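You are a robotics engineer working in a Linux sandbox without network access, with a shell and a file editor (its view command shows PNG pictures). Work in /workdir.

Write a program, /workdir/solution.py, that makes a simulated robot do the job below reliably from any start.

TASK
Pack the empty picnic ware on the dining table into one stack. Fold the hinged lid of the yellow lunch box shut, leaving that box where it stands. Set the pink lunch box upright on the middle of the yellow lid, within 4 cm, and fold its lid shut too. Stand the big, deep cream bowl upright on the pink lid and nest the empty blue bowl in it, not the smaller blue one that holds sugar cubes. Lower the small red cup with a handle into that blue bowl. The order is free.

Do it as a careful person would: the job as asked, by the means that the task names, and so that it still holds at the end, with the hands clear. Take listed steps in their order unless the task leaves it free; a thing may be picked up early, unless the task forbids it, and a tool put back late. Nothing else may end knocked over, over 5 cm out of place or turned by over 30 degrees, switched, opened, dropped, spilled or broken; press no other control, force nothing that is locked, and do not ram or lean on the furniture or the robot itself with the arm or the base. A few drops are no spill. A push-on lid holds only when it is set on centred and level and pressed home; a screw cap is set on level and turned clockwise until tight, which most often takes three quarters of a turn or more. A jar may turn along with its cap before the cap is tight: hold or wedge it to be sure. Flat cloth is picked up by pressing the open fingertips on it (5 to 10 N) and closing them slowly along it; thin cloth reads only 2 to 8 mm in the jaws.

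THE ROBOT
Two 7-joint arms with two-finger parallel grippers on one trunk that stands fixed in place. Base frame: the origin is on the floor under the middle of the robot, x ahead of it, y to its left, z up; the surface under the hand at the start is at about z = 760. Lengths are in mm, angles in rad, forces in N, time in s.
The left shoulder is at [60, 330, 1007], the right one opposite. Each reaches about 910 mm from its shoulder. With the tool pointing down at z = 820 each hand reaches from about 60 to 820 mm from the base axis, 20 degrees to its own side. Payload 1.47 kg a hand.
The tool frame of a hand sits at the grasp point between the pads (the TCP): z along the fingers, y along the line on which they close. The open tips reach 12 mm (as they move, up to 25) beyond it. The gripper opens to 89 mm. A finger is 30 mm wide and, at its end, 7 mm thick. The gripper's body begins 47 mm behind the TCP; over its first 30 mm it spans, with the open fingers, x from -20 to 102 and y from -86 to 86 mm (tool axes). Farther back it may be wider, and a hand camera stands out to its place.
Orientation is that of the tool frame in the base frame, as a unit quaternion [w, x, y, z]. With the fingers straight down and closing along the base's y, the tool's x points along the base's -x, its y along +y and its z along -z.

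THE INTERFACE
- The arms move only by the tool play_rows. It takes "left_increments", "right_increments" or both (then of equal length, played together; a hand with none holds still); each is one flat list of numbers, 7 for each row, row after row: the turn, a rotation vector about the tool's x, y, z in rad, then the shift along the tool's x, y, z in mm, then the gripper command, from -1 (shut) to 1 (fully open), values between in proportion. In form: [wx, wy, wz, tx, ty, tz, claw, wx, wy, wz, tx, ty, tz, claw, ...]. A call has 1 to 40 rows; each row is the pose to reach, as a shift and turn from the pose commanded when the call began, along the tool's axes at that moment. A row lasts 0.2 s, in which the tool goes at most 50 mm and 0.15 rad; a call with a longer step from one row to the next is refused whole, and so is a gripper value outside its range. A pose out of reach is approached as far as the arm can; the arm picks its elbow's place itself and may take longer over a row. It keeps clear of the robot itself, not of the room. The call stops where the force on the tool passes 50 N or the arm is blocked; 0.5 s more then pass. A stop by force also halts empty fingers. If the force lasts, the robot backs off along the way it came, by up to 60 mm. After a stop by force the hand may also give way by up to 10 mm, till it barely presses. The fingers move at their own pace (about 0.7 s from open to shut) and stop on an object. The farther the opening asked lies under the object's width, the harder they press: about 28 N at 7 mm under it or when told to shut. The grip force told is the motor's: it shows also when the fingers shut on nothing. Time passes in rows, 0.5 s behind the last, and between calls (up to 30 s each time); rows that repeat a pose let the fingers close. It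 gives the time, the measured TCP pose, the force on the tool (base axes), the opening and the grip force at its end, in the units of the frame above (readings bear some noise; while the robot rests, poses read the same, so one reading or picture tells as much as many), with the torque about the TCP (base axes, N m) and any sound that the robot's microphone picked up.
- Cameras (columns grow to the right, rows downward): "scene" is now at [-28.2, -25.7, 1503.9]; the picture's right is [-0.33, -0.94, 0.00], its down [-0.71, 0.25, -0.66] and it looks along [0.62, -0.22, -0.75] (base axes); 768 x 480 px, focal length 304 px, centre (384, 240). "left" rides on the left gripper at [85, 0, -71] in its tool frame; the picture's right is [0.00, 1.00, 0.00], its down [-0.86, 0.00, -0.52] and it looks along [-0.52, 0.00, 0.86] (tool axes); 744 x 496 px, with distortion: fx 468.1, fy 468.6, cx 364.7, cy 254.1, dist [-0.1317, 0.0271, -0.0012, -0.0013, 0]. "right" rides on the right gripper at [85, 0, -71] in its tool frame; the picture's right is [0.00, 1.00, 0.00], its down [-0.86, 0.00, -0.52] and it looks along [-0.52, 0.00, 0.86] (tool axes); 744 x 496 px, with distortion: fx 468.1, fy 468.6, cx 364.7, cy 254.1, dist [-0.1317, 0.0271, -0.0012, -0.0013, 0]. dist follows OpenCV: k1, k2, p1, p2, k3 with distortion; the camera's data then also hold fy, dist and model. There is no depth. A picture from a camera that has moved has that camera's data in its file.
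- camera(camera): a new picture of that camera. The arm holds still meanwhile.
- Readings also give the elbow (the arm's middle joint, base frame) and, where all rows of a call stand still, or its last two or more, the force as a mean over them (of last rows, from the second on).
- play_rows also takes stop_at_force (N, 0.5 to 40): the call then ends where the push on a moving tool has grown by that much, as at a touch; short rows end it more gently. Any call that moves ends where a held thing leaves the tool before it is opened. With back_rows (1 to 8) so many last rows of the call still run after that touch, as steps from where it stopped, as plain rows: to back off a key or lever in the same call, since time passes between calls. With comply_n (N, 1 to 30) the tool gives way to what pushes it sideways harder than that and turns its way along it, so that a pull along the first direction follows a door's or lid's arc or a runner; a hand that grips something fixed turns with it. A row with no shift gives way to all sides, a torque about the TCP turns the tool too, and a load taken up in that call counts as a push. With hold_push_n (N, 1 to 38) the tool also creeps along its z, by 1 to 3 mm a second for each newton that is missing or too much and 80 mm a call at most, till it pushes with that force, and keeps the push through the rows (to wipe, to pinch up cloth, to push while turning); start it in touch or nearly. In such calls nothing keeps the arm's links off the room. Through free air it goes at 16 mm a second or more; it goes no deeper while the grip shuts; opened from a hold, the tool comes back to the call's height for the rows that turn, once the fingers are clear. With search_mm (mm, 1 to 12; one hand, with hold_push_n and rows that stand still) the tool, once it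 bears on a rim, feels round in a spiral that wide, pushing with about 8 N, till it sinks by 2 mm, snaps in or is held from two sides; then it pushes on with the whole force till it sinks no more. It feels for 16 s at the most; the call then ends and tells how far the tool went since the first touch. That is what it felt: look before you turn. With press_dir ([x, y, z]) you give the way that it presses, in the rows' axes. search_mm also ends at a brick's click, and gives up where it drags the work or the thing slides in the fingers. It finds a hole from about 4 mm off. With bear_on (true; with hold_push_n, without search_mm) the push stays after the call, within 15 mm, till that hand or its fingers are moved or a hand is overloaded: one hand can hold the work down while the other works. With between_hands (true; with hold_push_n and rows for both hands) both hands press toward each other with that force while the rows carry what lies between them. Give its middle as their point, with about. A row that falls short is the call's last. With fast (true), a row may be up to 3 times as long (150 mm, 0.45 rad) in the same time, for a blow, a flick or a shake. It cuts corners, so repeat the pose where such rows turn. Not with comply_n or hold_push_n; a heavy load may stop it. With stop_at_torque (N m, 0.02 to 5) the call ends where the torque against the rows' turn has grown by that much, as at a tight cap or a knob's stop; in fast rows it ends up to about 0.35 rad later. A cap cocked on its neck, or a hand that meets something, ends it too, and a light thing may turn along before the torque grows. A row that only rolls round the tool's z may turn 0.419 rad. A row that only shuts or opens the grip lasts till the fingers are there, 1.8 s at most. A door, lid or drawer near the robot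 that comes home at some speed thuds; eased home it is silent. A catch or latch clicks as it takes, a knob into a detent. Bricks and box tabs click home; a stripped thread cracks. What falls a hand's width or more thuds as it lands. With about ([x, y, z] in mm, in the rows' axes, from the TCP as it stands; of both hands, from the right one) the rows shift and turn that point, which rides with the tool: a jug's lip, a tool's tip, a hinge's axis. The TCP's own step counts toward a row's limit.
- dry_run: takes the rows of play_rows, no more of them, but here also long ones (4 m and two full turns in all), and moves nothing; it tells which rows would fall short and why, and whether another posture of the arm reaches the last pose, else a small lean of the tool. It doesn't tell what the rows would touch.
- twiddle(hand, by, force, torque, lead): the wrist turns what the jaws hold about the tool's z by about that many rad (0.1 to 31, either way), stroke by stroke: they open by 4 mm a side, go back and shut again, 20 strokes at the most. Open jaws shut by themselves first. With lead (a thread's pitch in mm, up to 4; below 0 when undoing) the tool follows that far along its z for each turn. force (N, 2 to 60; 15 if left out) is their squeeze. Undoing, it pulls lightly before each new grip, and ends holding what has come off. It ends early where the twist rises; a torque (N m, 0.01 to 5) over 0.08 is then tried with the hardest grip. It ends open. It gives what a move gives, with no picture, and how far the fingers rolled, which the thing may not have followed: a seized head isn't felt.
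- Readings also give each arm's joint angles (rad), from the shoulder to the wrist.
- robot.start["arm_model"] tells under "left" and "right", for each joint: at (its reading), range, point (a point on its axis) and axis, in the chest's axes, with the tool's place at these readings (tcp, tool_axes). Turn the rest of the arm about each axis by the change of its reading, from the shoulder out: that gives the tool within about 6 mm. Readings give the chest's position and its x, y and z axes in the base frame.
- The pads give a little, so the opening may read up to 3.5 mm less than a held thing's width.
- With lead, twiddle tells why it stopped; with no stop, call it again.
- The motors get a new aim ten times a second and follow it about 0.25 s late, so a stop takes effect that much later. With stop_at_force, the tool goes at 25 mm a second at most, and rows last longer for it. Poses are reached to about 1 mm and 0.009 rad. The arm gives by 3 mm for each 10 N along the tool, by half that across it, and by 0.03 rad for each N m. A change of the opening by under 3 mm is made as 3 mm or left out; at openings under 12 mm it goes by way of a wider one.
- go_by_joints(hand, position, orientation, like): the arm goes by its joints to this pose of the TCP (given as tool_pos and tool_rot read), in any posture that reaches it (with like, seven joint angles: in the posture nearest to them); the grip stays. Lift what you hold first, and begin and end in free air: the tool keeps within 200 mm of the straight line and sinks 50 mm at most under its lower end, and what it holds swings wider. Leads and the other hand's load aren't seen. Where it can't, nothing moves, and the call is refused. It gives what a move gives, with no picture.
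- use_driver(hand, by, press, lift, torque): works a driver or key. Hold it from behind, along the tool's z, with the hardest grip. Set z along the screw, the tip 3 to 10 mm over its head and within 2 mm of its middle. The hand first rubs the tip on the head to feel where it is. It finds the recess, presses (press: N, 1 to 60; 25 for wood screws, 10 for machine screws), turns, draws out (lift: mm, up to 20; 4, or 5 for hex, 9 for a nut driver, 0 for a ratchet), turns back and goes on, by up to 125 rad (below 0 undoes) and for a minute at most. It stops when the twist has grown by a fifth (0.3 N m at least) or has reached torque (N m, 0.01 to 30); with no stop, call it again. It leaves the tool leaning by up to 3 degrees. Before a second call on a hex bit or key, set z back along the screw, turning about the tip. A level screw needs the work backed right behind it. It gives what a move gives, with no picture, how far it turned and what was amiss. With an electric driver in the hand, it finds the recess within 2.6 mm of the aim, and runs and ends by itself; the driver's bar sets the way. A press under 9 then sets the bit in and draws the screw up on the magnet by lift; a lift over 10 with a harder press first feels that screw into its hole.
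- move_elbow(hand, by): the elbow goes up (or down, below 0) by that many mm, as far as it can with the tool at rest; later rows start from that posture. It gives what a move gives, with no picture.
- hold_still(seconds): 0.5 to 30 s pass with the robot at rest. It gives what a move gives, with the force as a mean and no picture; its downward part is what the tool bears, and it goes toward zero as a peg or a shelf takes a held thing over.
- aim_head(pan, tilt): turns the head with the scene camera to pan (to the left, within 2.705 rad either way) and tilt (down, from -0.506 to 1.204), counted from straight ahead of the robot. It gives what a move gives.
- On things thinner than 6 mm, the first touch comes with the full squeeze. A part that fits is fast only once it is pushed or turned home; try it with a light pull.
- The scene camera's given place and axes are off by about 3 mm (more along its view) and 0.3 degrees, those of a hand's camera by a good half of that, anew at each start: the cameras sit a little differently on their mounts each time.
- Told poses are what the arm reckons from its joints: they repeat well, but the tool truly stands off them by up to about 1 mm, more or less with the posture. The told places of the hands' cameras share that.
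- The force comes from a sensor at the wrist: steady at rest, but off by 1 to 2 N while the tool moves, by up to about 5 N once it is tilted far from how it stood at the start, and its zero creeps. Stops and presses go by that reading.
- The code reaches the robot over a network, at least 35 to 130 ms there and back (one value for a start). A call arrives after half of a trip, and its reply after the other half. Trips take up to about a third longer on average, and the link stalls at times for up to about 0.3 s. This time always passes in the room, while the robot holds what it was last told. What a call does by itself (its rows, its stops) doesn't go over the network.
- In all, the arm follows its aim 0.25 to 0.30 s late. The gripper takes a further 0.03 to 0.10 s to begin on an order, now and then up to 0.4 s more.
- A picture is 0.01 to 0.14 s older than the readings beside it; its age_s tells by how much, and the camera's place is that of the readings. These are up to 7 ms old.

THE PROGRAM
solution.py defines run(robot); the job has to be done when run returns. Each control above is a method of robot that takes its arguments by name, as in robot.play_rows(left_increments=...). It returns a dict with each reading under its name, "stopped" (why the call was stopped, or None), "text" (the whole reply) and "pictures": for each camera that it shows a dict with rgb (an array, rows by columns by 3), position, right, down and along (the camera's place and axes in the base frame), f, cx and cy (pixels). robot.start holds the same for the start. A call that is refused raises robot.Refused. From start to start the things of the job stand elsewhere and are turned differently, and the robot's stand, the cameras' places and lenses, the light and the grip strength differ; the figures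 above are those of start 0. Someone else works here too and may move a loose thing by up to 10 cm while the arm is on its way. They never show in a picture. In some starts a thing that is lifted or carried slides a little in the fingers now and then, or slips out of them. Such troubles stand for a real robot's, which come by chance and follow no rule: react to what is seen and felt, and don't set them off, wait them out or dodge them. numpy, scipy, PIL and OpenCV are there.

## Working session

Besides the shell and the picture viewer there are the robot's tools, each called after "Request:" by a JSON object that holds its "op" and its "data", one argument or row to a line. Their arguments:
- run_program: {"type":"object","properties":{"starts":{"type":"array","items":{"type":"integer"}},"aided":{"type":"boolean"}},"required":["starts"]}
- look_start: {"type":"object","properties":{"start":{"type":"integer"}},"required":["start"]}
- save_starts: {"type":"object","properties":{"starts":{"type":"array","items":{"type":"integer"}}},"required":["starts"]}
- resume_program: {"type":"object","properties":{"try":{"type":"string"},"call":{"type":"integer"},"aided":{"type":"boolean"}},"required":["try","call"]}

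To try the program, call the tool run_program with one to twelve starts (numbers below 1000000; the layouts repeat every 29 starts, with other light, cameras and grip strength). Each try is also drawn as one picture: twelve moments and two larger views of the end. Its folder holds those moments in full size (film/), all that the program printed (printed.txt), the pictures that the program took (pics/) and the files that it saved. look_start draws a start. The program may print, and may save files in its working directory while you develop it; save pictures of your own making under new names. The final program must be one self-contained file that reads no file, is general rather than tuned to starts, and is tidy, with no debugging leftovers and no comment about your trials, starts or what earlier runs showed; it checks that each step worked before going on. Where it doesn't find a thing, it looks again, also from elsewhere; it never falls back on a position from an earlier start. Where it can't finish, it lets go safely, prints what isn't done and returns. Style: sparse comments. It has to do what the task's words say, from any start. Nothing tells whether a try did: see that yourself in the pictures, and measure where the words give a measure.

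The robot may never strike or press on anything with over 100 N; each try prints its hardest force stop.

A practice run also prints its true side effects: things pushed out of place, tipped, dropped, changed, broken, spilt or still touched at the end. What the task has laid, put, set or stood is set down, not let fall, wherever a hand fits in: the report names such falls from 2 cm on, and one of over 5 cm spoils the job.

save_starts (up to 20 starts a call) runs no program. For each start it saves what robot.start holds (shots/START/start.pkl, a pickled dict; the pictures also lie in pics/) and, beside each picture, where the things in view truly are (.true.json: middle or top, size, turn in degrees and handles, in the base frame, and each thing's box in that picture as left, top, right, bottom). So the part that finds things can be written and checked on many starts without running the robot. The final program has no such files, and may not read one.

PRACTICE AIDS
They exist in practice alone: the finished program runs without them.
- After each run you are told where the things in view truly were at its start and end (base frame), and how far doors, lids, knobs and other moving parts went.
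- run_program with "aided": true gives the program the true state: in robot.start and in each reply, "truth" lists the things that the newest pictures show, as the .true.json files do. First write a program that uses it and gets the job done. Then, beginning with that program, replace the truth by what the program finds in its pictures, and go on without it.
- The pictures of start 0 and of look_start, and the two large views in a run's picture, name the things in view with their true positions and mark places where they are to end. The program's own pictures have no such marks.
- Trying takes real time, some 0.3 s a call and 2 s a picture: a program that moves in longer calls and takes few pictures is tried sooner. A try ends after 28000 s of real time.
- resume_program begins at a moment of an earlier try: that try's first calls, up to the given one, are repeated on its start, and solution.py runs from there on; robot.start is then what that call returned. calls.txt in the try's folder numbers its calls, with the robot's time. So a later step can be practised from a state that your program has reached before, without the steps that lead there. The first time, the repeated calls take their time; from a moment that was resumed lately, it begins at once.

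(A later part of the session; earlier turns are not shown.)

Request:
{"op": "run_program", "data": {
  "starts": [17,18,19,20,21,22],
  "aided": true
}}

```text
start 17: the program ran to its end; ended at 394 s after 240 calls; force stops 0; side effects: coffee cup was dropped, not set down; coffee cup was let fall 24 cm into its place; picture: runs/014_start17/film.png
truly, at the start (base frame, mm): lunch box lid middle [378.0, -150.0, 870.0], turned to 105.0 degrees (shut 0.0, open 105.0); lunch box middle [402.0, 139.0, 781.0], turned -153.0 degrees; second lunch box lid middle [453.0, 40.0, 870.0], turned to 105.0 degrees (shut 0.0, open 105.0); mixing bowl middle [689.0, -268.0, 795.0], turned 58.0 degrees; soup bowl middle [651.0, 13.0, 791.0], turned 91.0 degrees; coffee cup middle [725.0, 212.0, 788.0], turned -129.0 degrees; lunch box middle [490.0, -150.0, 781.0], turned 90.0 degrees
truly, at the end (base frame, mm): lunch box lid middle [497.0, -160.0, 827.0], turned to -0.0 degrees (shut 0.0, open 105.0); lunch box middle [493.0, -157.0, 856.0], turned 90.0 degrees; second lunch box lid middle [495.0, -157.0, 901.0], turned to -0.0 degrees (shut 0.0, open 105.0); mixing bowl middle [485.0, -159.0, 944.0], turned 61.0 degrees; soup bowl middle [480.0, -158.0, 944.0], turned 111.0 degrees; coffee cup middle [529.0, 4.0, 779.0], turned -146.0 degrees
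truly, parts that move: lunch box lid turns from 0 (shut) to 105 (open) degrees: 105 at the start, -0 to 105 on the way, -0 at the end; second lunch box lid turns from 0 (shut) to 105 (open) degrees: 105 at the start, -0 to 105 on the way, -0 at the end; music box lid turns from 0 (shut) to 100 (open) degrees: -0 at the start, -0 to -0 on the way, -0 at the end; coffee mill crank turns from 0 (shut) to 360 (open) degrees: 0 at the start, 0 to 0 on the way, 0 at the end; music box crank turns from 0 (shut) to 360 (open) degrees: 0 at the start, 0 to 0 on the way, 0 at the end; metronome weight slides from 0 (shut) to 90 (open) mm: 45 at the start, 45 to 45 on the way, 45 at the end; soda stand head slides from 0 (shut) to 150 (open) mm: 0 at the start, 0 to 0 on the way, 0 at the end; soda siphon stand gas button slides from 0 (shut) to 6 (open) mm: -0 at the start, -0 to -0 on the way, -0 at the end
set the pink box on the yellow one: pink slipped out
stand the cream bowl on the pink lid: the right hand didn't get through: dropped
nest the blue bowl in the cream one: blue slipped out
lower the cup into the blue bowl: cup slid in the fingers
lower the cup into the blue bowl: cup slipped out
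lower the cup into the blue bowl: no hand can take cup
lower the cup into the blue bowl: no hand can take cup
lower the cup into the blue bowl: no hand can take cup
lower the cup into the blue bowl: no hand can take cup
lower the cup into the blue bowl: no hand can take cup
Not done: lower the cup into the blue bowl

start 18: the program ran to its end; ended at 195 s after 124 calls; force stops 0; side effects: mixing bowl tipped; mixing bowl was dropped, not set down; picture: runs/014_start18/film.png
truly, at the start (base frame, mm): lunch box lid middle [328.0, -150.0, 870.0], turned to 105.0 degrees (shut 0.0, open 105.0); lunch box middle [375.0, 297.0, 781.0], turned -18.0 degrees; second lunch box lid middle [409.0, 403.0, 870.0], turned to 105.0 degrees (shut 0.0, open 105.0); mixing bowl middle [632.0, -238.0, 795.0], turned -19.0 degrees; soup bowl middle [622.0, 28.0, 791.0], turned -22.0 degrees; coffee cup middle [660.0, 216.0, 788.0], turned 67.0 degrees; lunch box middle [440.0, -150.0, 781.0], turned 90.0 degrees
truly, at the end (base frame, mm): lunch box lid middle [440.0, -149.0, 827.0], turned to -0.0 degrees (shut 0.0, open 105.0); lunch box middle [403.0, -145.0, 856.0], turned 88.0 degrees; second lunch box lid middle [405.0, -145.0, 901.0], turned to -0.0 degrees (shut 0.0, open 105.0); mixing bowl middle [556.0, -229.0, 823.0], turned -1.0 degrees; soup bowl middle [622.0, 28.0, 791.0], turned -22.0 degrees; coffee cup middle [660.0, 216.0, 788.0], turned 67.0 degrees; nutcracker lever middle [630.0, 578.0, 939.0], turned to 0.0 degrees (shut 0.0, open 60.0)
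truly, parts that move: lunch box lid turns from 0 (shut) to 105 (open) degrees: 105 at the start, -0 to 105 on the way, -0 at the end; second lunch box lid turns from 0 (shut) to 105 (open) degrees: 105 at the start, -0 to 105 on the way, -0 at the end; nutcracker lever turns from 0 (shut) to 60 (open) degrees: 0 at the start, 0 to 0 on the way, 0 at the end; music box lid turns from 0 (shut) to 100 (open) degrees: -0 at the start, -0 to -0 on the way, -0 at the end; coffee mill crank turns from 0 (shut) to 360 (open) degrees: 0 at the start, 0 to 0 on the way, 0 at the end; music box crank turns from 0 (shut) to 360 (open) degrees: 0 at the start, 0 to 0 on the way, 0 at the end
set the pink box on the yellow one: pink slipped out
stand the cream bowl on the pink lid: the right hand didn't get through: dropped
set the pink box on the yellow one: no hand can take pink
set the pink box on the yellow one: no hand can take pink
set the pink box on the yellow one: no hand can take pink
set the pink box on the yellow one: no hand can take pink
set the pink box on the yellow one: no hand can take pink
Not done: set the pink box on the yellow one; stand the cream bowl on the pink lid; nest the blue bowl in the cream one; lower the cup into the blue bowl

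start 19: the program ran to its end; ended at 182 s after 119 calls; force stops 0; side effects: mixing bowl was dropped, not set down; picture: runs/014_start19/film.png
truly, at the start (base frame, mm): lunch box lid middle [328.0, -150.0, 870.0], turned to 105.0 degrees (shut 0.0, open 105.0); lunch box middle [353.0, 120.0, 781.0], turned 122.0 degrees; second lunch box lid middle [258.0, 61.0, 870.0], turned to 105.0 degrees (shut 0.0, open 105.0); mixing bowl middle [646.0, -229.0, 795.0], turned -91.0 degrees; soup bowl middle [715.0, 42.0, 791.0], turned -3.0 degrees; coffee cup middle [709.0, 199.0, 788.0], turned 173.0 degrees; lunch box middle [440.0, -150.0, 781.0], turned 90.0 degrees
truly, at the end (base frame, mm): lunch box lid middle [429.0, -155.0, 827.0], turned to -0.0 degrees (shut 0.0, open 105.0); lunch box middle [395.0, -152.0, 856.0], turned 66.0 degrees; second lunch box lid middle [397.0, -154.0, 902.0], turned to -0.0 degrees (shut 0.0, open 105.0); mixing bowl middle [579.0, -216.0, 795.0], turned -98.0 degrees; soup bowl middle [715.0, 42.0, 791.0], turned -3.0 degrees; coffee cup middle [709.0, 199.0, 788.0], turned 173.0 degrees; nutcracker lever middle [630.0, 579.0, 939.0], turned to 0.0 degrees (shut 0.0, open 60.0)
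truly, parts that move: lunch box lid turns from 0 (shut) to 105 (open) degrees: 105 at the start, -0 to 105 on the way, -0 at the end; second lunch box lid turns from 0 (shut) to 105 (open) degrees: 105 at the start, -0 to 105 on the way, -0 at the end; nutcracker lever turns from 0 (shut) to 60 (open) degrees: 0 at the start, 0 to 0 on the way, 0 at the end; music box lid turns from 0 (shut) to 100 (open) degrees: -0 at the start, -0 to -0 on the way, -0 at the end; coffee mill crank turns from 0 (shut) to 360 (open) degrees: 0 at the start, 0 to 0 on the way, 0 at the end; music box crank turns from 0 (shut) to 360 (open) degrees: 0 at the start, 0 to 0 on the way, 0 at the end
set the pink box on the yellow one: pink slipped out
stand the cream bowl on the pink lid: cream slipped out
set the pink box on the yellow one: no hand can take pink
set the pink box on the yellow one: no hand can take pink
set the pink box on the yellow one: no hand can take pink
set the pink box on the yellow one: no hand can take pink
set the pink box on the yellow one: no hand can take pink
Not done: set the pink box on the yellow one; stand the cream bowl on the pink lid; nest the blue bowl in the cream one; lower the cup into the blue bowl

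start 20: the program ran to its end; ended at 522 s after 366 calls; force stops 0; side effects: soup bowl was dropped, not set down; coffee cup was dropped, not set down; picture: runs/014_start20/film.png
truly, at the start (base frame, mm): lunch box lid middle [378.0, -200.0, 870.0], turned to 105.0 degrees (shut 0.0, open 105.0); lunch box middle [492.0, 203.0, 781.0], turned -163.0 degrees; second lunch box lid middle [524.0, 96.0, 870.0], turned to 105.0 degrees (shut 0.0, open 105.0); mixing bowl middle [689.0, -291.0, 795.0], turned 106.0 degrees; soup bowl middle [758.0, 9.0, 791.0], turned 97.0 degrees; coffee cup middle [710.0, 242.0, 788.0], turned -15.0 degrees; lunch box middle [490.0, -200.0, 781.0], turned 90.0 degrees
truly, at the end (base frame, mm): lunch box lid middle [493.0, -200.0, 827.0], turned to -0.0 degrees (shut 0.0, open 105.0); lunch box middle [502.0, -198.0, 856.0], turned 91.0 degrees; second lunch box lid middle [505.0, -198.0, 901.0], turned to -0.0 degrees (shut 0.0, open 105.0); mixing bowl middle [493.0, -199.0, 944.0], turned 105.0 degrees; soup bowl middle [489.0, -198.0, 944.0], turned 104.0 degrees; coffee cup middle [378.0, 147.0, 779.0], turned 57.0 degrees; nutcracker lever middle [680.0, 529.0, 939.0], turned to 0.0 degrees (shut 0.0, open 60.0)
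truly, parts that move: lunch box lid turns from 0 (shut) to 105 (open) degrees: 105 at the start, -0 to 105 on the way, -0 at the end; second lunch box lid turns from 0 (shut) to 105 (open) degrees: 105 at the start, -0 to 105 on the way, -0 at the end; nutcracker lever turns from 0 (shut) to 60 (open) degrees: 0 at the start, 0 to 0 on the way, 0 at the end; music box lid turns from 0 (shut) to 100 (open) degrees: -0 at the start, -0 to -0 on the way, -0 at the end; coffee mill crank turns from 0 (shut) to 360 (open) degrees: 0 at the start, 0 to 0 on the way, 0 at the end; music box crank turns from 0 (shut) to 360 (open) degrees: 0 at the start, 0 to 0 on the way, 0 at the end; soda stand head slides from 0 (shut) to 150 (open) mm: 0 at the start, 0 to 0 on the way, 0 at the end
set the pink box on the yellow one: pink slipped out
stand the cream bowl on the pink lid: cream slipped out
nest the blue bowl in the cream one: blue slipped out
lower the cup into the blue bowl: cup slipped out
lower the cup into the blue bowl: cup slipped out
Not done: lower the cup into the blue bowl

start 21: the program ran to its end; ended at 350 s after 221 calls; force stops 0; side effects: mixing bowl was dropped, not set down; coffee cup was dropped, not set down; picture: runs/014_start21/film.png
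truly, at the start (base frame, mm): lunch box lid middle [278.0, -100.0, 870.0], turned to 105.0 degrees (shut 0.0, open 105.0); lunch box middle [373.0, 269.0, 781.0], turned 89.0 degrees; second lunch box lid middle [261.0, 271.0, 870.0], turned to 105.0 degrees (shut 0.0, open 105.0); mixing bowl middle [579.0, -232.0, 795.0], turned -170.0 degrees; soup bowl middle [647.0, 116.0, 791.0], turned 60.0 degrees; coffee cup middle [515.0, 315.0, 788.0], turned -127.0 degrees; lunch box middle [390.0, -100.0, 781.0], turned 90.0 degrees
truly, at the end (base frame, mm): lunch box lid middle [353.0, -88.0, 827.0], turned to -0.0 degrees (shut 0.0, open 105.0); lunch box middle [348.0, -86.0, 856.0], turned 75.0 degrees; second lunch box lid middle [351.0, -86.0, 901.0], turned to -0.0 degrees (shut 0.0, open 105.0); mixing bowl middle [349.0, -84.0, 944.0], turned -120.0 degrees; soup bowl middle [346.0, -87.0, 944.0], turned 40.0 degrees; coffee cup middle [350.0, -97.0, 947.0], turned -78.0 degrees; nutcracker lever middle [580.0, 628.0, 939.0], turned to 0.0 degrees (shut 0.0, open 60.0); music box lid middle [568.0, -430.0, 840.0], turned to -0.0 degrees (shut 0.0, open 100.0)
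truly, parts that move: lunch box lid turns from 0 (shut) to 105 (open) degrees: 105 at the start, -0 to 105 on the way, -0 at the end; second lunch box lid turns from 0 (shut) to 105 (open) degrees: 105 at the start, -0 to 105 on the way, -0 at the end; nutcracker lever turns from 0 (shut) to 60 (open) degrees: 0 at the start, 0 to 0 on the way, 0 at the end; music box lid turns from 0 (shut) to 100 (open) degrees: -0 at the start, -0 to -0 on the way, -0 at the end; coffee mill crank turns from 0 (shut) to 360 (open) degrees: 0 at the start, 0 to 0 on the way, 0 at the end; music box crank turns from 0 (shut) to 360 (open) degrees: 0 at the start, 0 to 0 on the way, 0 at the end; soda stand head slides from 0 (shut) to 150 (open) mm: 0 at the start, 0 to 0 on the way, 0 at the end
set the pink box on the yellow one: pink slipped out
stand the cream bowl on the pink lid: cream slipped out
nest the blue bowl in the cream one: blue slipped out
lower the cup into the blue bowl: cup slipped out
Done.

start 22: the program ran to its end; ended at 363 s after 190 calls; force stops 0; side effects: lunch box tipped; lunch box lid is still touched; picture: runs/014_start22/film.png
truly, at the start (base frame, mm): lunch box lid middle [328.0, -150.0, 870.0], turned to 105.0 degrees (shut 0.0, open 105.0); lunch box middle [350.0, 316.0, 781.0], turned 107.0 degrees; second lunch box lid middle [243.0, 284.0, 870.0], turned to 105.0 degrees (shut 0.0, open 105.0); mixing bowl middle [628.0, -209.0, 795.0], turned 174.0 degrees; soup bowl middle [727.0, 40.0, 791.0], turned -79.0 degrees; coffee cup middle [697.0, 243.0, 788.0], turned -32.0 degrees; lunch box middle [440.0, -150.0, 781.0], turned 90.0 degrees
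truly, at the end (base frame, mm): lunch box lid middle [447.0, -152.0, 827.0], turned to -0.0 degrees (shut 0.0, open 105.0); lunch box middle [285.0, 1.0, 825.0], turned 90.0 degrees; second lunch box lid middle [176.0, 1.0, 745.0], turned to 90.5 degrees (shut 0.0, open 105.0); mixing bowl middle [628.0, -209.0, 795.0], turned 174.0 degrees; soup bowl middle [727.0, 40.0, 791.0], turned -79.0 degrees; coffee cup middle [697.0, 243.0, 788.0], turned -32.0 degrees; nutcracker lever middle [630.0, 578.0, 939.0], turned to 0.0 degrees (shut 0.0, open 60.0)
truly, parts that move: lunch box lid turns from 0 (shut) to 105 (open) degrees: 105 at the start, -0 to 105 on the way, -0 at the end; second lunch box lid turns from 0 (shut) to 105 (open) degrees: 105 at the start, 90 to 105 on the way, 90.5 at the end; nutcracker lever turns from 0 (shut) to 60 (open) degrees: 0 at the start, 0 to 0 on the way, 0 at the end; music box lid turns from 0 (shut) to 100 (open) degrees: -0 at the start, -0 to -0 on the way, -0 at the end; coffee mill crank turns from 0 (shut) to 360 (open) degrees: 0 at the start, 0 to 0 on the way, 0 at the end; soda stand head slides from 0 (shut) to 150 (open) mm: 0 at the start, 0 to 0 on the way, 0 at the end
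set the pink box on the yellow one: pink slipped out
set the pink box on the yellow one: no hand can take pink
set the pink box on the yellow one: pink isn't where it seemed to be
set the pink box on the yellow one: pink is not to be seen
set the pink box on the yellow one: pink is not to be seen
set the pink box on the yellow one: pink is not to be seen
set the pink box on the yellow one: pink is not to be seen
Not done: set the pink box on the yellow one; shut the pink lid; stand the cream bowl on the pink lid; nest the blue bowl in the cream one; lower the cup into the blue bowl
```

```bash
cd /workdir && ls && wc -l src/*.py && cat dev/mk.sh dev/ev.sh && dev/ev.sh 014
```

```text
__pycache__
dev
pics
runs
shots
solution.py
src
src_v1
start0
view
  212 src/10_shapes.py
  314 src/20_sight.py
  123 src/30_motion.py
  222 src/40_plan.py
   56 src/45_load.py
  318 src/50_job.py
 1245 total
#!/bin/sh
cd /workdir; cat "$@" > solution.py; python3 -m py_compile solution.py && wc -l solution.py
#!/bin/sh
# notable lines of a batch
cd /workdir; grep -H "SABOT\|SLID\|LOOSE\|UNSEEN\|MOVED\|>>>\|dry\|None T\|Error\|stopped.*\(blocked\|passed\|left the\)" runs/$1_*/log.txt | grep -v ">>> Done" | sed 's#runs/[0-9]*_start##; s#/log.txt##; s/the commanded pose is now the measured one//' | awk -F: '{k=$1; s=($0~/SLID/); if(!(s&&ps&&k==pk&&$0!~/stopped.*left the/&&substr($0,match($0,/rel\[.*\]/),RLENGTH)==pr)) print; ps=s; pk=k; pr=substr($0,match($0,/rel\[.*\]/),RLENGTH)}' | cut -c1-190
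17:SABOTAGE pink[494 -14 894] t1 y62 lid106 m97
17:>>> set the pink box on the yellow one: pink slipped out
17:SABOTAGE cream[682 -261 843] t1 m90
17:>>> stand the cream bowl on the pink lid: the right hand didn't get through: dropped
17:SABOTAGE blue[577 7 1024] t1 m97
17:>>> nest the blue bowl in the cream one: blue slipped out
17: see #157 cream None T[490 -158 944] t0
17: see #163 cream None T[490 -158 944] t0
17:   #180 t315 l n5 [734 225 838] F[-0.6, -1.1, -1.3] g56.3   +1.6s rel[-5 1 28] t17 SLID
17: held #182 cup[728 216 790] t11 y-128 m74 T[731 219 793] t17 y-129 LOOSE
17:   #183 t318 l n8 [735 225 831] F[-0.8, -1.1, -0.7] g56.3 stop=4.0 stopped in row 4 (left hand): TOUCH +3.8s rel[-6 -0 28] t17 SLID
17:>>> lower the cup into the blue bowl: cup slid in the fingers
17:SABOTAGE cup[495 -54 1043] t6 y169 m81
17:>>> lower the cup into the blue bowl: cup slipped out
17:>>> lower the cup into the blue bowl: no hand can take cup
17:>>> lower the cup into the blue bowl: no hand can take cup
17:>>> lower the cup into the blue bowl: no hand can take cup
17:>>> lower the cup into the blue bowl: no hand can take cup
17:>>> lower the cup into the blue bowl: no hand can take cup
17:>>> Not done: lower the cup into the blue bowl
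18:SABOTAGE pink[422 -124 895] t0 y-10 lid105 m97
18:>>> set the pink box on the yellow one: pink slipped out
18:   #55 t111 l n5 [408 -48 908] F[0.0, -0.2, -2.5] g2.7   +3.8s rel[-0 -0 9] t2 SLID
18:   #58 t113 l n2 [408 -47 917] F[-0.1, -0.1, -2.4] g2.7   +5.3s rel[1 0 9] t1 SLID
18:   #59 t116 l n17 [408 -47 877] F[-0.3, -0.2, -1.6] g2.7 stop=3.5 stopped in row 12 (left hand): TOUCH +8.4s rel[-0 -0 9] t1 SLID
18:SABOTAGE cream[524 -187 982] t1 m82
18: held #98 cream[510 -189 941] t18 m90 T[513 -185 938] t18 LOOSE
18:   #99 t180 r n11 [512 -263 948] F[0.8, -0.3, 0.6] g0.0  stopped in row 8 (right hand): the held thing left the tool; 
18:>>> stand the cream bowl on the pink lid: the right hand didn't get through: dropped
18: see #106 cream None T[556 -229 823] t49
18:>>> set the pink box on the yellow one: no hand can take pink
18: see #109 cream None T[556 -229 823] t49
18:>>> set the pink box on the yellow one: no hand can take pink
18: see #112 cream None T[556 -229 823] t49
18:>>> set the pink box on the yellow one: no hand can take pink
18: see #115 cream None T[556 -229 823] t49
18:>>> set the pink box on the yellow one: no hand can take pink
18: see #118 cream None T[556 -229 823] t49
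18:>>> set the pink box on the yellow one: no hand can take pink
18: see #121 cream None T[556 -229 823] t49
18:>>> Not done: set the pink box on the yellow one; stand the cream bowl on the pink lid; nest the blue bowl in the cream one; lower the cup into the blue bowl
19:SABOTAGE pink[350 120 892] t1 y33 lid99 m91
19:>>> set the pink box on the yellow one: pink slipped out
19:   #56 t107 r n9 [415 -46 916] F[0.2, 0.5, -2.3] g3.2   +7.0s rel[1 -1 11] t3 SLID
19:   #59 t108 r n1 [416 -44 918] F[-0.1, -0.3, -2.7] g3.2   +8.0s rel[1 -1 12] t1 SLID
19:   #60 t111 r n17 [417 -45 881] F[0.4, 0.2, -2.0] g2.9 stop=3.5 stopped in row 12 (right hand): TOUCH +10.9s rel[1 -1 11] t1 SLID
19:SABOTAGE cream[590 -199 981] t2 m76
19:>>> stand the cream bowl on the pink lid: cream slipped out
19:>>> set the pink box on the yellow one: no hand can take pink
19:>>> set the pink box on the yellow one: no hand can take pink
19:>>> set the pink box on the yellow one: no hand can take pink
19:>>> set the pink box on the yellow one: no hand can take pink
19:>>> set the pink box on the yellow one: no hand can take pink
19:>>> Not done: set the pink box on the yellow one; stand the cream bowl on the pink lid; nest the blue bowl in the cream one; lower the cup into the blue bowl
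20:   #28 t70 r n5 [402 146 829] F[0.3, -0.1, -2.3] g5.3   +1.5s rel[0 -1 9] t6 SLID
20:   #31 t74 r n18 [444 -13 911] F[-0.3, -0.1, -2.8] g5.3   +6.0s rel[-0 -1 9] t3 SLID
20:   #34 t75 r n1 [444 -12 912] F[-0.3, 0.1, -2.7] g5.3   +7.3s rel[-0 -2 9] t4 SLID
20:SABOTAGE pink[528 -81 891] t4 y35 lid101 m93
20:>>> set the pink box on the yellow one: pink slipped out
20:   #52 t107 r n5 [364 -35 828] F[0.1, -0.2, -2.1] g3.3   +1.5s rel[2 -0 25] t4 SLID
20: see #54 yellow None T[490 -200 781] y0 lid-0 t0
20:   #55 t111 r n18 [430 -73 912] F[-0.1, 0.0, -2.3] g3.5   +6.1s rel[3 -2 29] t4 SLID
20:   #58 t114 r n9 [477 -95 908] F[-0.1, -0.2, -2.7] g3.5   +8.7s rel[2 -2 29] t2 SLID
20: held #60 pink[506 -202 869] t6 y-0 lid102 m92 T[507 -201 873] y0 lid105 t2 LOOSE
20:   #61 t116 r n3 [471 -90 925] F[0.0, 0.2, -2.8] g3.5   +10.3s rel[2 -2 29] t6 SLID
20:   #62 t118 r n17 [470 -90 891] F[0.1, 0.3, -2.7] g3.5 stop=3.5 stopped in row 10 (right hand): TOUCH +13.0s rel[2 -1 28] t6 SLID
20:SABOTAGE cream[688 -290 845] t0 m88
20:>>> stand the cream bowl on the pink lid: cream slipped out
20:SABOTAGE blue[605 9 1012] t1 m91
20:>>> nest the blue bowl in the cream one: blue slipped out
20:SABOTAGE cup[536 117 1045] t1 y-19 m75
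20:>>> lower the cup into the blue bowl: cup slipped out
20: dry run fails right [338 152 802] [ 0.63 -0.3  -0.71] [477 -212 974] [ 0.15  0.6  -0.79]
20: dry run fails right [338 152 802] [ 0.63 -0.3  -0.71] [477 -212 974] [ 0.15  0.6  -0.79]
20: dry run fails right [339 153 803] [ 0.58 -0.36 -0.73] [479 -212 974] [ 0.08  0.61 -0.79]
20: dry run fails right [339 153 803] [ 0.58 -0.36 -0.73] [479 -212 974] [ 0.08  0.61 -0.79]
20: dry run fails right [337 150 802] [ 0.68 -0.24 -0.69] [481 -215 974] [ 0.02  0.62 -0.79]
20: dry run fails right [341 149 803] [ 0.57 -0.23 -0.79] [483 -215 971] [-0.07  0.7  -0.71]
20: dry run fails right [341 149 803] [ 0.57 -0.23 -0.79] [483 -215 971] [-0.07  0.7  -0.71]
20: dry run fails right [337 150 802] [ 0.68 -0.24 -0.69] [481 -215 974] [ 0.02  0.62 -0.79]
20: dry run fails right [343 148 802] [ 0.64 -0.28 -0.71] [477 -212 974] [ 0.15  0.6  -0.79]
20: dry run fails right [343 148 802] [ 0.64 -0.28 -0.71] [477 -212 974] [ 0.15  0.6  -0.79]
20: dry run fails right [344 149 803] [ 0.6  -0.34 -0.73] [479 -212 974] [ 0.08  0.61 -0.79]
20: dry run fails right [344 149 803] [ 0.6  -0.34 -0.73] [479 -212 974] [ 0.08  0.61 -0.79]
20: dry run fails right [342 146 802] [ 0.69 -0.21 -0.69] [475 -211 974] [ 0.23  0.57 -0.79]
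20: dry run fails right [342 146 802] [ 0.69 -0.21 -0.69] [475 -211 974] [ 0.23  0.57 -0.79]
20: dry run fails right [345 145 803] [ 0.58 -0.2  -0.79] [484 -216 971] [-0.07  0.7  -0.71]
20: dry run fails right [340 150 802] [ 0.7  -0.35 -0.61] [478 -210 979] [ 0.12  0.49 -0.87]
20:   #249 t417 l n5 [366 129 836] F[2.0, -1.6, 5.1] g0.0  stopped in row 5 (left hand): the held thing left the tool;  +2.1s rel[1 1 40] t84 SLID
20:>>> lower the cup into the blue bowl: cup slipped out
20: dry run fails right [334 160 802] [ 0.65 -0.26 -0.71] [477 -211 974] [ 0.15  0.6  -0.79]
20: dry run fails right [334 160 802] [ 0.65 -0.26 -0.71] [477 -211 974] [ 0.15  0.6  -0.79]
20: dry run fails right [335 161 803] [ 0.61 -0.32 -0.73] [479 -212 974] [ 0.08  0.61 -0.79]
20: dry run fails right [335 161 803] [ 0.61 -0.32 -0.73] [479 -212 974] [ 0.08  0.61 -0.79]
20: dry run fails right [333 158 802] [ 0.7  -0.19 -0.69] [482 -214 974] [ 0.02  0.62 -0.79]
20: dry run fails right [333 158 802] [ 0.7  -0.19 -0.69] [482 -214 974] [ 0.02  0.62 -0.79]
20: dry run fails right [336 158 803] [ 0.59 -0.19 -0.79] [484 -215 971] [-0.07  0.7  -0.71]
20: dry run fails right [336 158 803] [ 0.59 -0.19 -0.79] [484 -215 971] [-0.07  0.7  -0.71]
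20: dry run fails right [343 148 802] [ 0.65 -0.27 -0.71] [477 -212 974] [ 0.15  0.6  -0.79]
20: dry run fails right [343 148 802] [ 0.65 -0.27 -0.71] [477 -212 974] [ 0.15  0.6  -0.79]
20: dry run fails right [344 149 803] [ 0.6  -0.33 -0.73] [478 -212 974] [ 0.08  0.61 -0.79]
20: dry run fails right [344 149 803] [ 0.6  -0.33 -0.73] [478 -212 974] [ 0.08  0.61 -0.79]
20: dry run fails right [342 147 802] [ 0.7  -0.21 -0.69] [481 -215 974] [ 0.02  0.62 -0.79]
20: dry run fails right [342 147 802] [ 0.7  -0.21 -0.69] [481 -215 974] [ 0.02  0.62 -0.79]
20: dry run fails right [346 146 803] [ 0.58 -0.2  -0.79] [483 -215 971] [-0.07  0.7  -0.71]
20: dry run fails right [340 151 802] [ 0.71 -0.35 -0.61] [483 -213 979] [-0.05  0.5  -0.87]
20: dry run fails right [343 148 802] [ 0.64 -0.27 -0.71] [477 -212 974] [ 0.15  0.6  -0.79]
20: dry run fails right [343 148 802] [ 0.64 -0.27 -0.71] [477 -212 974] [ 0.15  0.6  -0.79]
20: dry run fails right [344 149 803] [ 0.6  -0.33 -0.73] [479 -212 974] [ 0.08  0.61 -0.79]
20: dry run fails right [341 146 802] [ 0.7  -0.21 -0.69] [476 -211 974] [ 0.23  0.57 -0.79]
20: dry run fails right [344 149 803] [ 0.6  -0.33 -0.73] [479 -212 974] [ 0.08  0.61 -0.79]
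20: dry run fails right [341 146 802] [ 0.7  -0.21 -0.69] [476 -211 974] [ 0.23  0.57 -0.79]
20: dry run fails right [345 146 803] [ 0.58 -0.2  -0.79] [484 -215 971] [-0.07  0.7  -0.71]
20: dry run fails right [339 150 802] [ 0.71 -0.35 -0.61] [478 -210 979] [ 0.12  0.49 -0.87]
20:>>> Not done: lower the cup into the blue bowl
21:SABOTAGE pink[376 180 893] t1 y-1 lid105 m99
21:>>> set the pink box on the yellow one: pink slipped out
21:   #49 t98 l n5 [336 264 830] F[0.1, -0.4, -2.2] g7.6   +1.6s rel[12 -5 11] t8 SLID
21:   #52 t101 l n10 [346 156 923] F[-0.1, -0.2, -2.3] g7.6   +4.5s rel[12 -5 12] t5 SLID
21:   #55 t104 l n9 [361 6 910] F[-0.2, -0.1, -2.2] g7.6   +7.1s rel[12 -5 11] t1 SLID
21:   #59 t108 l n17 [360 5 872] F[-0.1, -0.3, -1.4] g7.2 stop=3.5 stopped in row 12 (left hand): TOUCH +11.1s rel[11 -5 11] t1 SLID
21:SABOTAGE cream[457 -151 983] t0 m89
21:>>> stand the cream bowl on the pink lid: cream slipped out
21: near #133 blue[621 160 791] t0 m97 T[622 164 791] t0 MOVED
21:SABOTAGE blue[366 -69 1046] t0 m96
21:>>> nest the blue bowl in the cream one: blue slipped out
21:SABOTAGE cup[387 130 1044] t1 y-138 m86
21:>>> lower the cup into the blue bowl: cup slipped out
22:SABOTAGE pink[406 21 894] t2 y6 lid107 m98
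22:>>> set the pink box on the yellow one: pink slipped out
22: see #46 pink None T[284 1 825] y1 lid90 t82
22:>>> set the pink box on the yellow one: no hand can take pink
22: see #53 pink None T[284 1 825] y1 lid90 t82
22: see #56 pink None T[284 0 825] y0 lid90 t82
22: see #60 pink None T[285 0 825] y0 lid90 t82
22: see #64 pink None T[285 0 825] y0 lid90 t82
22: see #68 pink None T[285 0 825] y0 lid90 t82
22: see #76 pink None T[289 1 826] y0 lid96 t78
22:>>> set the pink box on the yellow one: pink isn't where it seemed to be
22: see #80 pink None T[288 1 826] y0 lid95 t79
22: see #83 pink None T[288 1 826] y0 lid95 t79
22: see #87 pink None T[288 1 826] y0 lid95 t79
22: see #91 pink None T[288 1 826] y0 lid94 t80
22: see #95 pink None T[285 1 826] y0 lid92 t81
22: see #99 pink None T[285 1 825] y0 lid90 t82
22: see #103 pink None T[285 1 825] y0 lid90 t82
22:>>> set the pink box on the yellow one: pink is not to be seen
22: see #107 pink None T[285 1 825] y0 lid90 t82
22: see #110 pink None T[285 1 825] y0 lid90 t82
22: see #114 pink None T[285 1 825] y0 lid90 t82
22: see #118 pink None T[285 1 825] y0 lid90 t82
22: see #122 pink None T[285 1 825] y0 lid90 t82
22: see #126 pink None T[285 1 825] y0 lid90 t82
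22: see #130 pink None T[285 1 825] y0 lid90 t82
22:>>> set the pink box on the yellow one: pink is not to be seen
22: see #134 pink None T[285 1 825] y0 lid90 t82
22: see #137 pink None T[285 1 825] y0 lid90 t82
22: see #141 pink None T[285 1 825] y0 lid90 t82
22: see #145 pink None T[285 1 825] y0 lid90 t82
22: see #149 pink None T[285 1 825] y0 lid90 t82
22: see #153 pink None T[285 1 825] y0 lid90 t82
22: see #157 pink None T[285 1 825] y0 lid90 t82
22:>>> set the pink box on the yellow one: pink is not to be seen
22: see #161 pink None T[285 1 825] y0 lid90 t82
22: see #164 pink None T[285 1 825] y0 lid90 t82
22: see #168 pink None T[285 1 825] y0 lid90 t82
22: see #172 pink None T[285 1 825] y0 lid90 t82
22: see #176 pink None T[285 1 825] y0 lid90 t82
22: see #180 pink None T[285 1 825] y0 lid90 t82
22: see #184 pink None T[285 1 825] y0 lid90 t82
22:>>> set the pink box on the yellow one: pink is not to be seen
22: see #188 pink None T[285 1 825] y0 lid90 t82
22:>>> Not done: set the pink box on the yellow one; shut the pink lid; stand the cream bowl on the pink lid; nest the blue bowl in the cream one; lower the cup into the blue bowl
```

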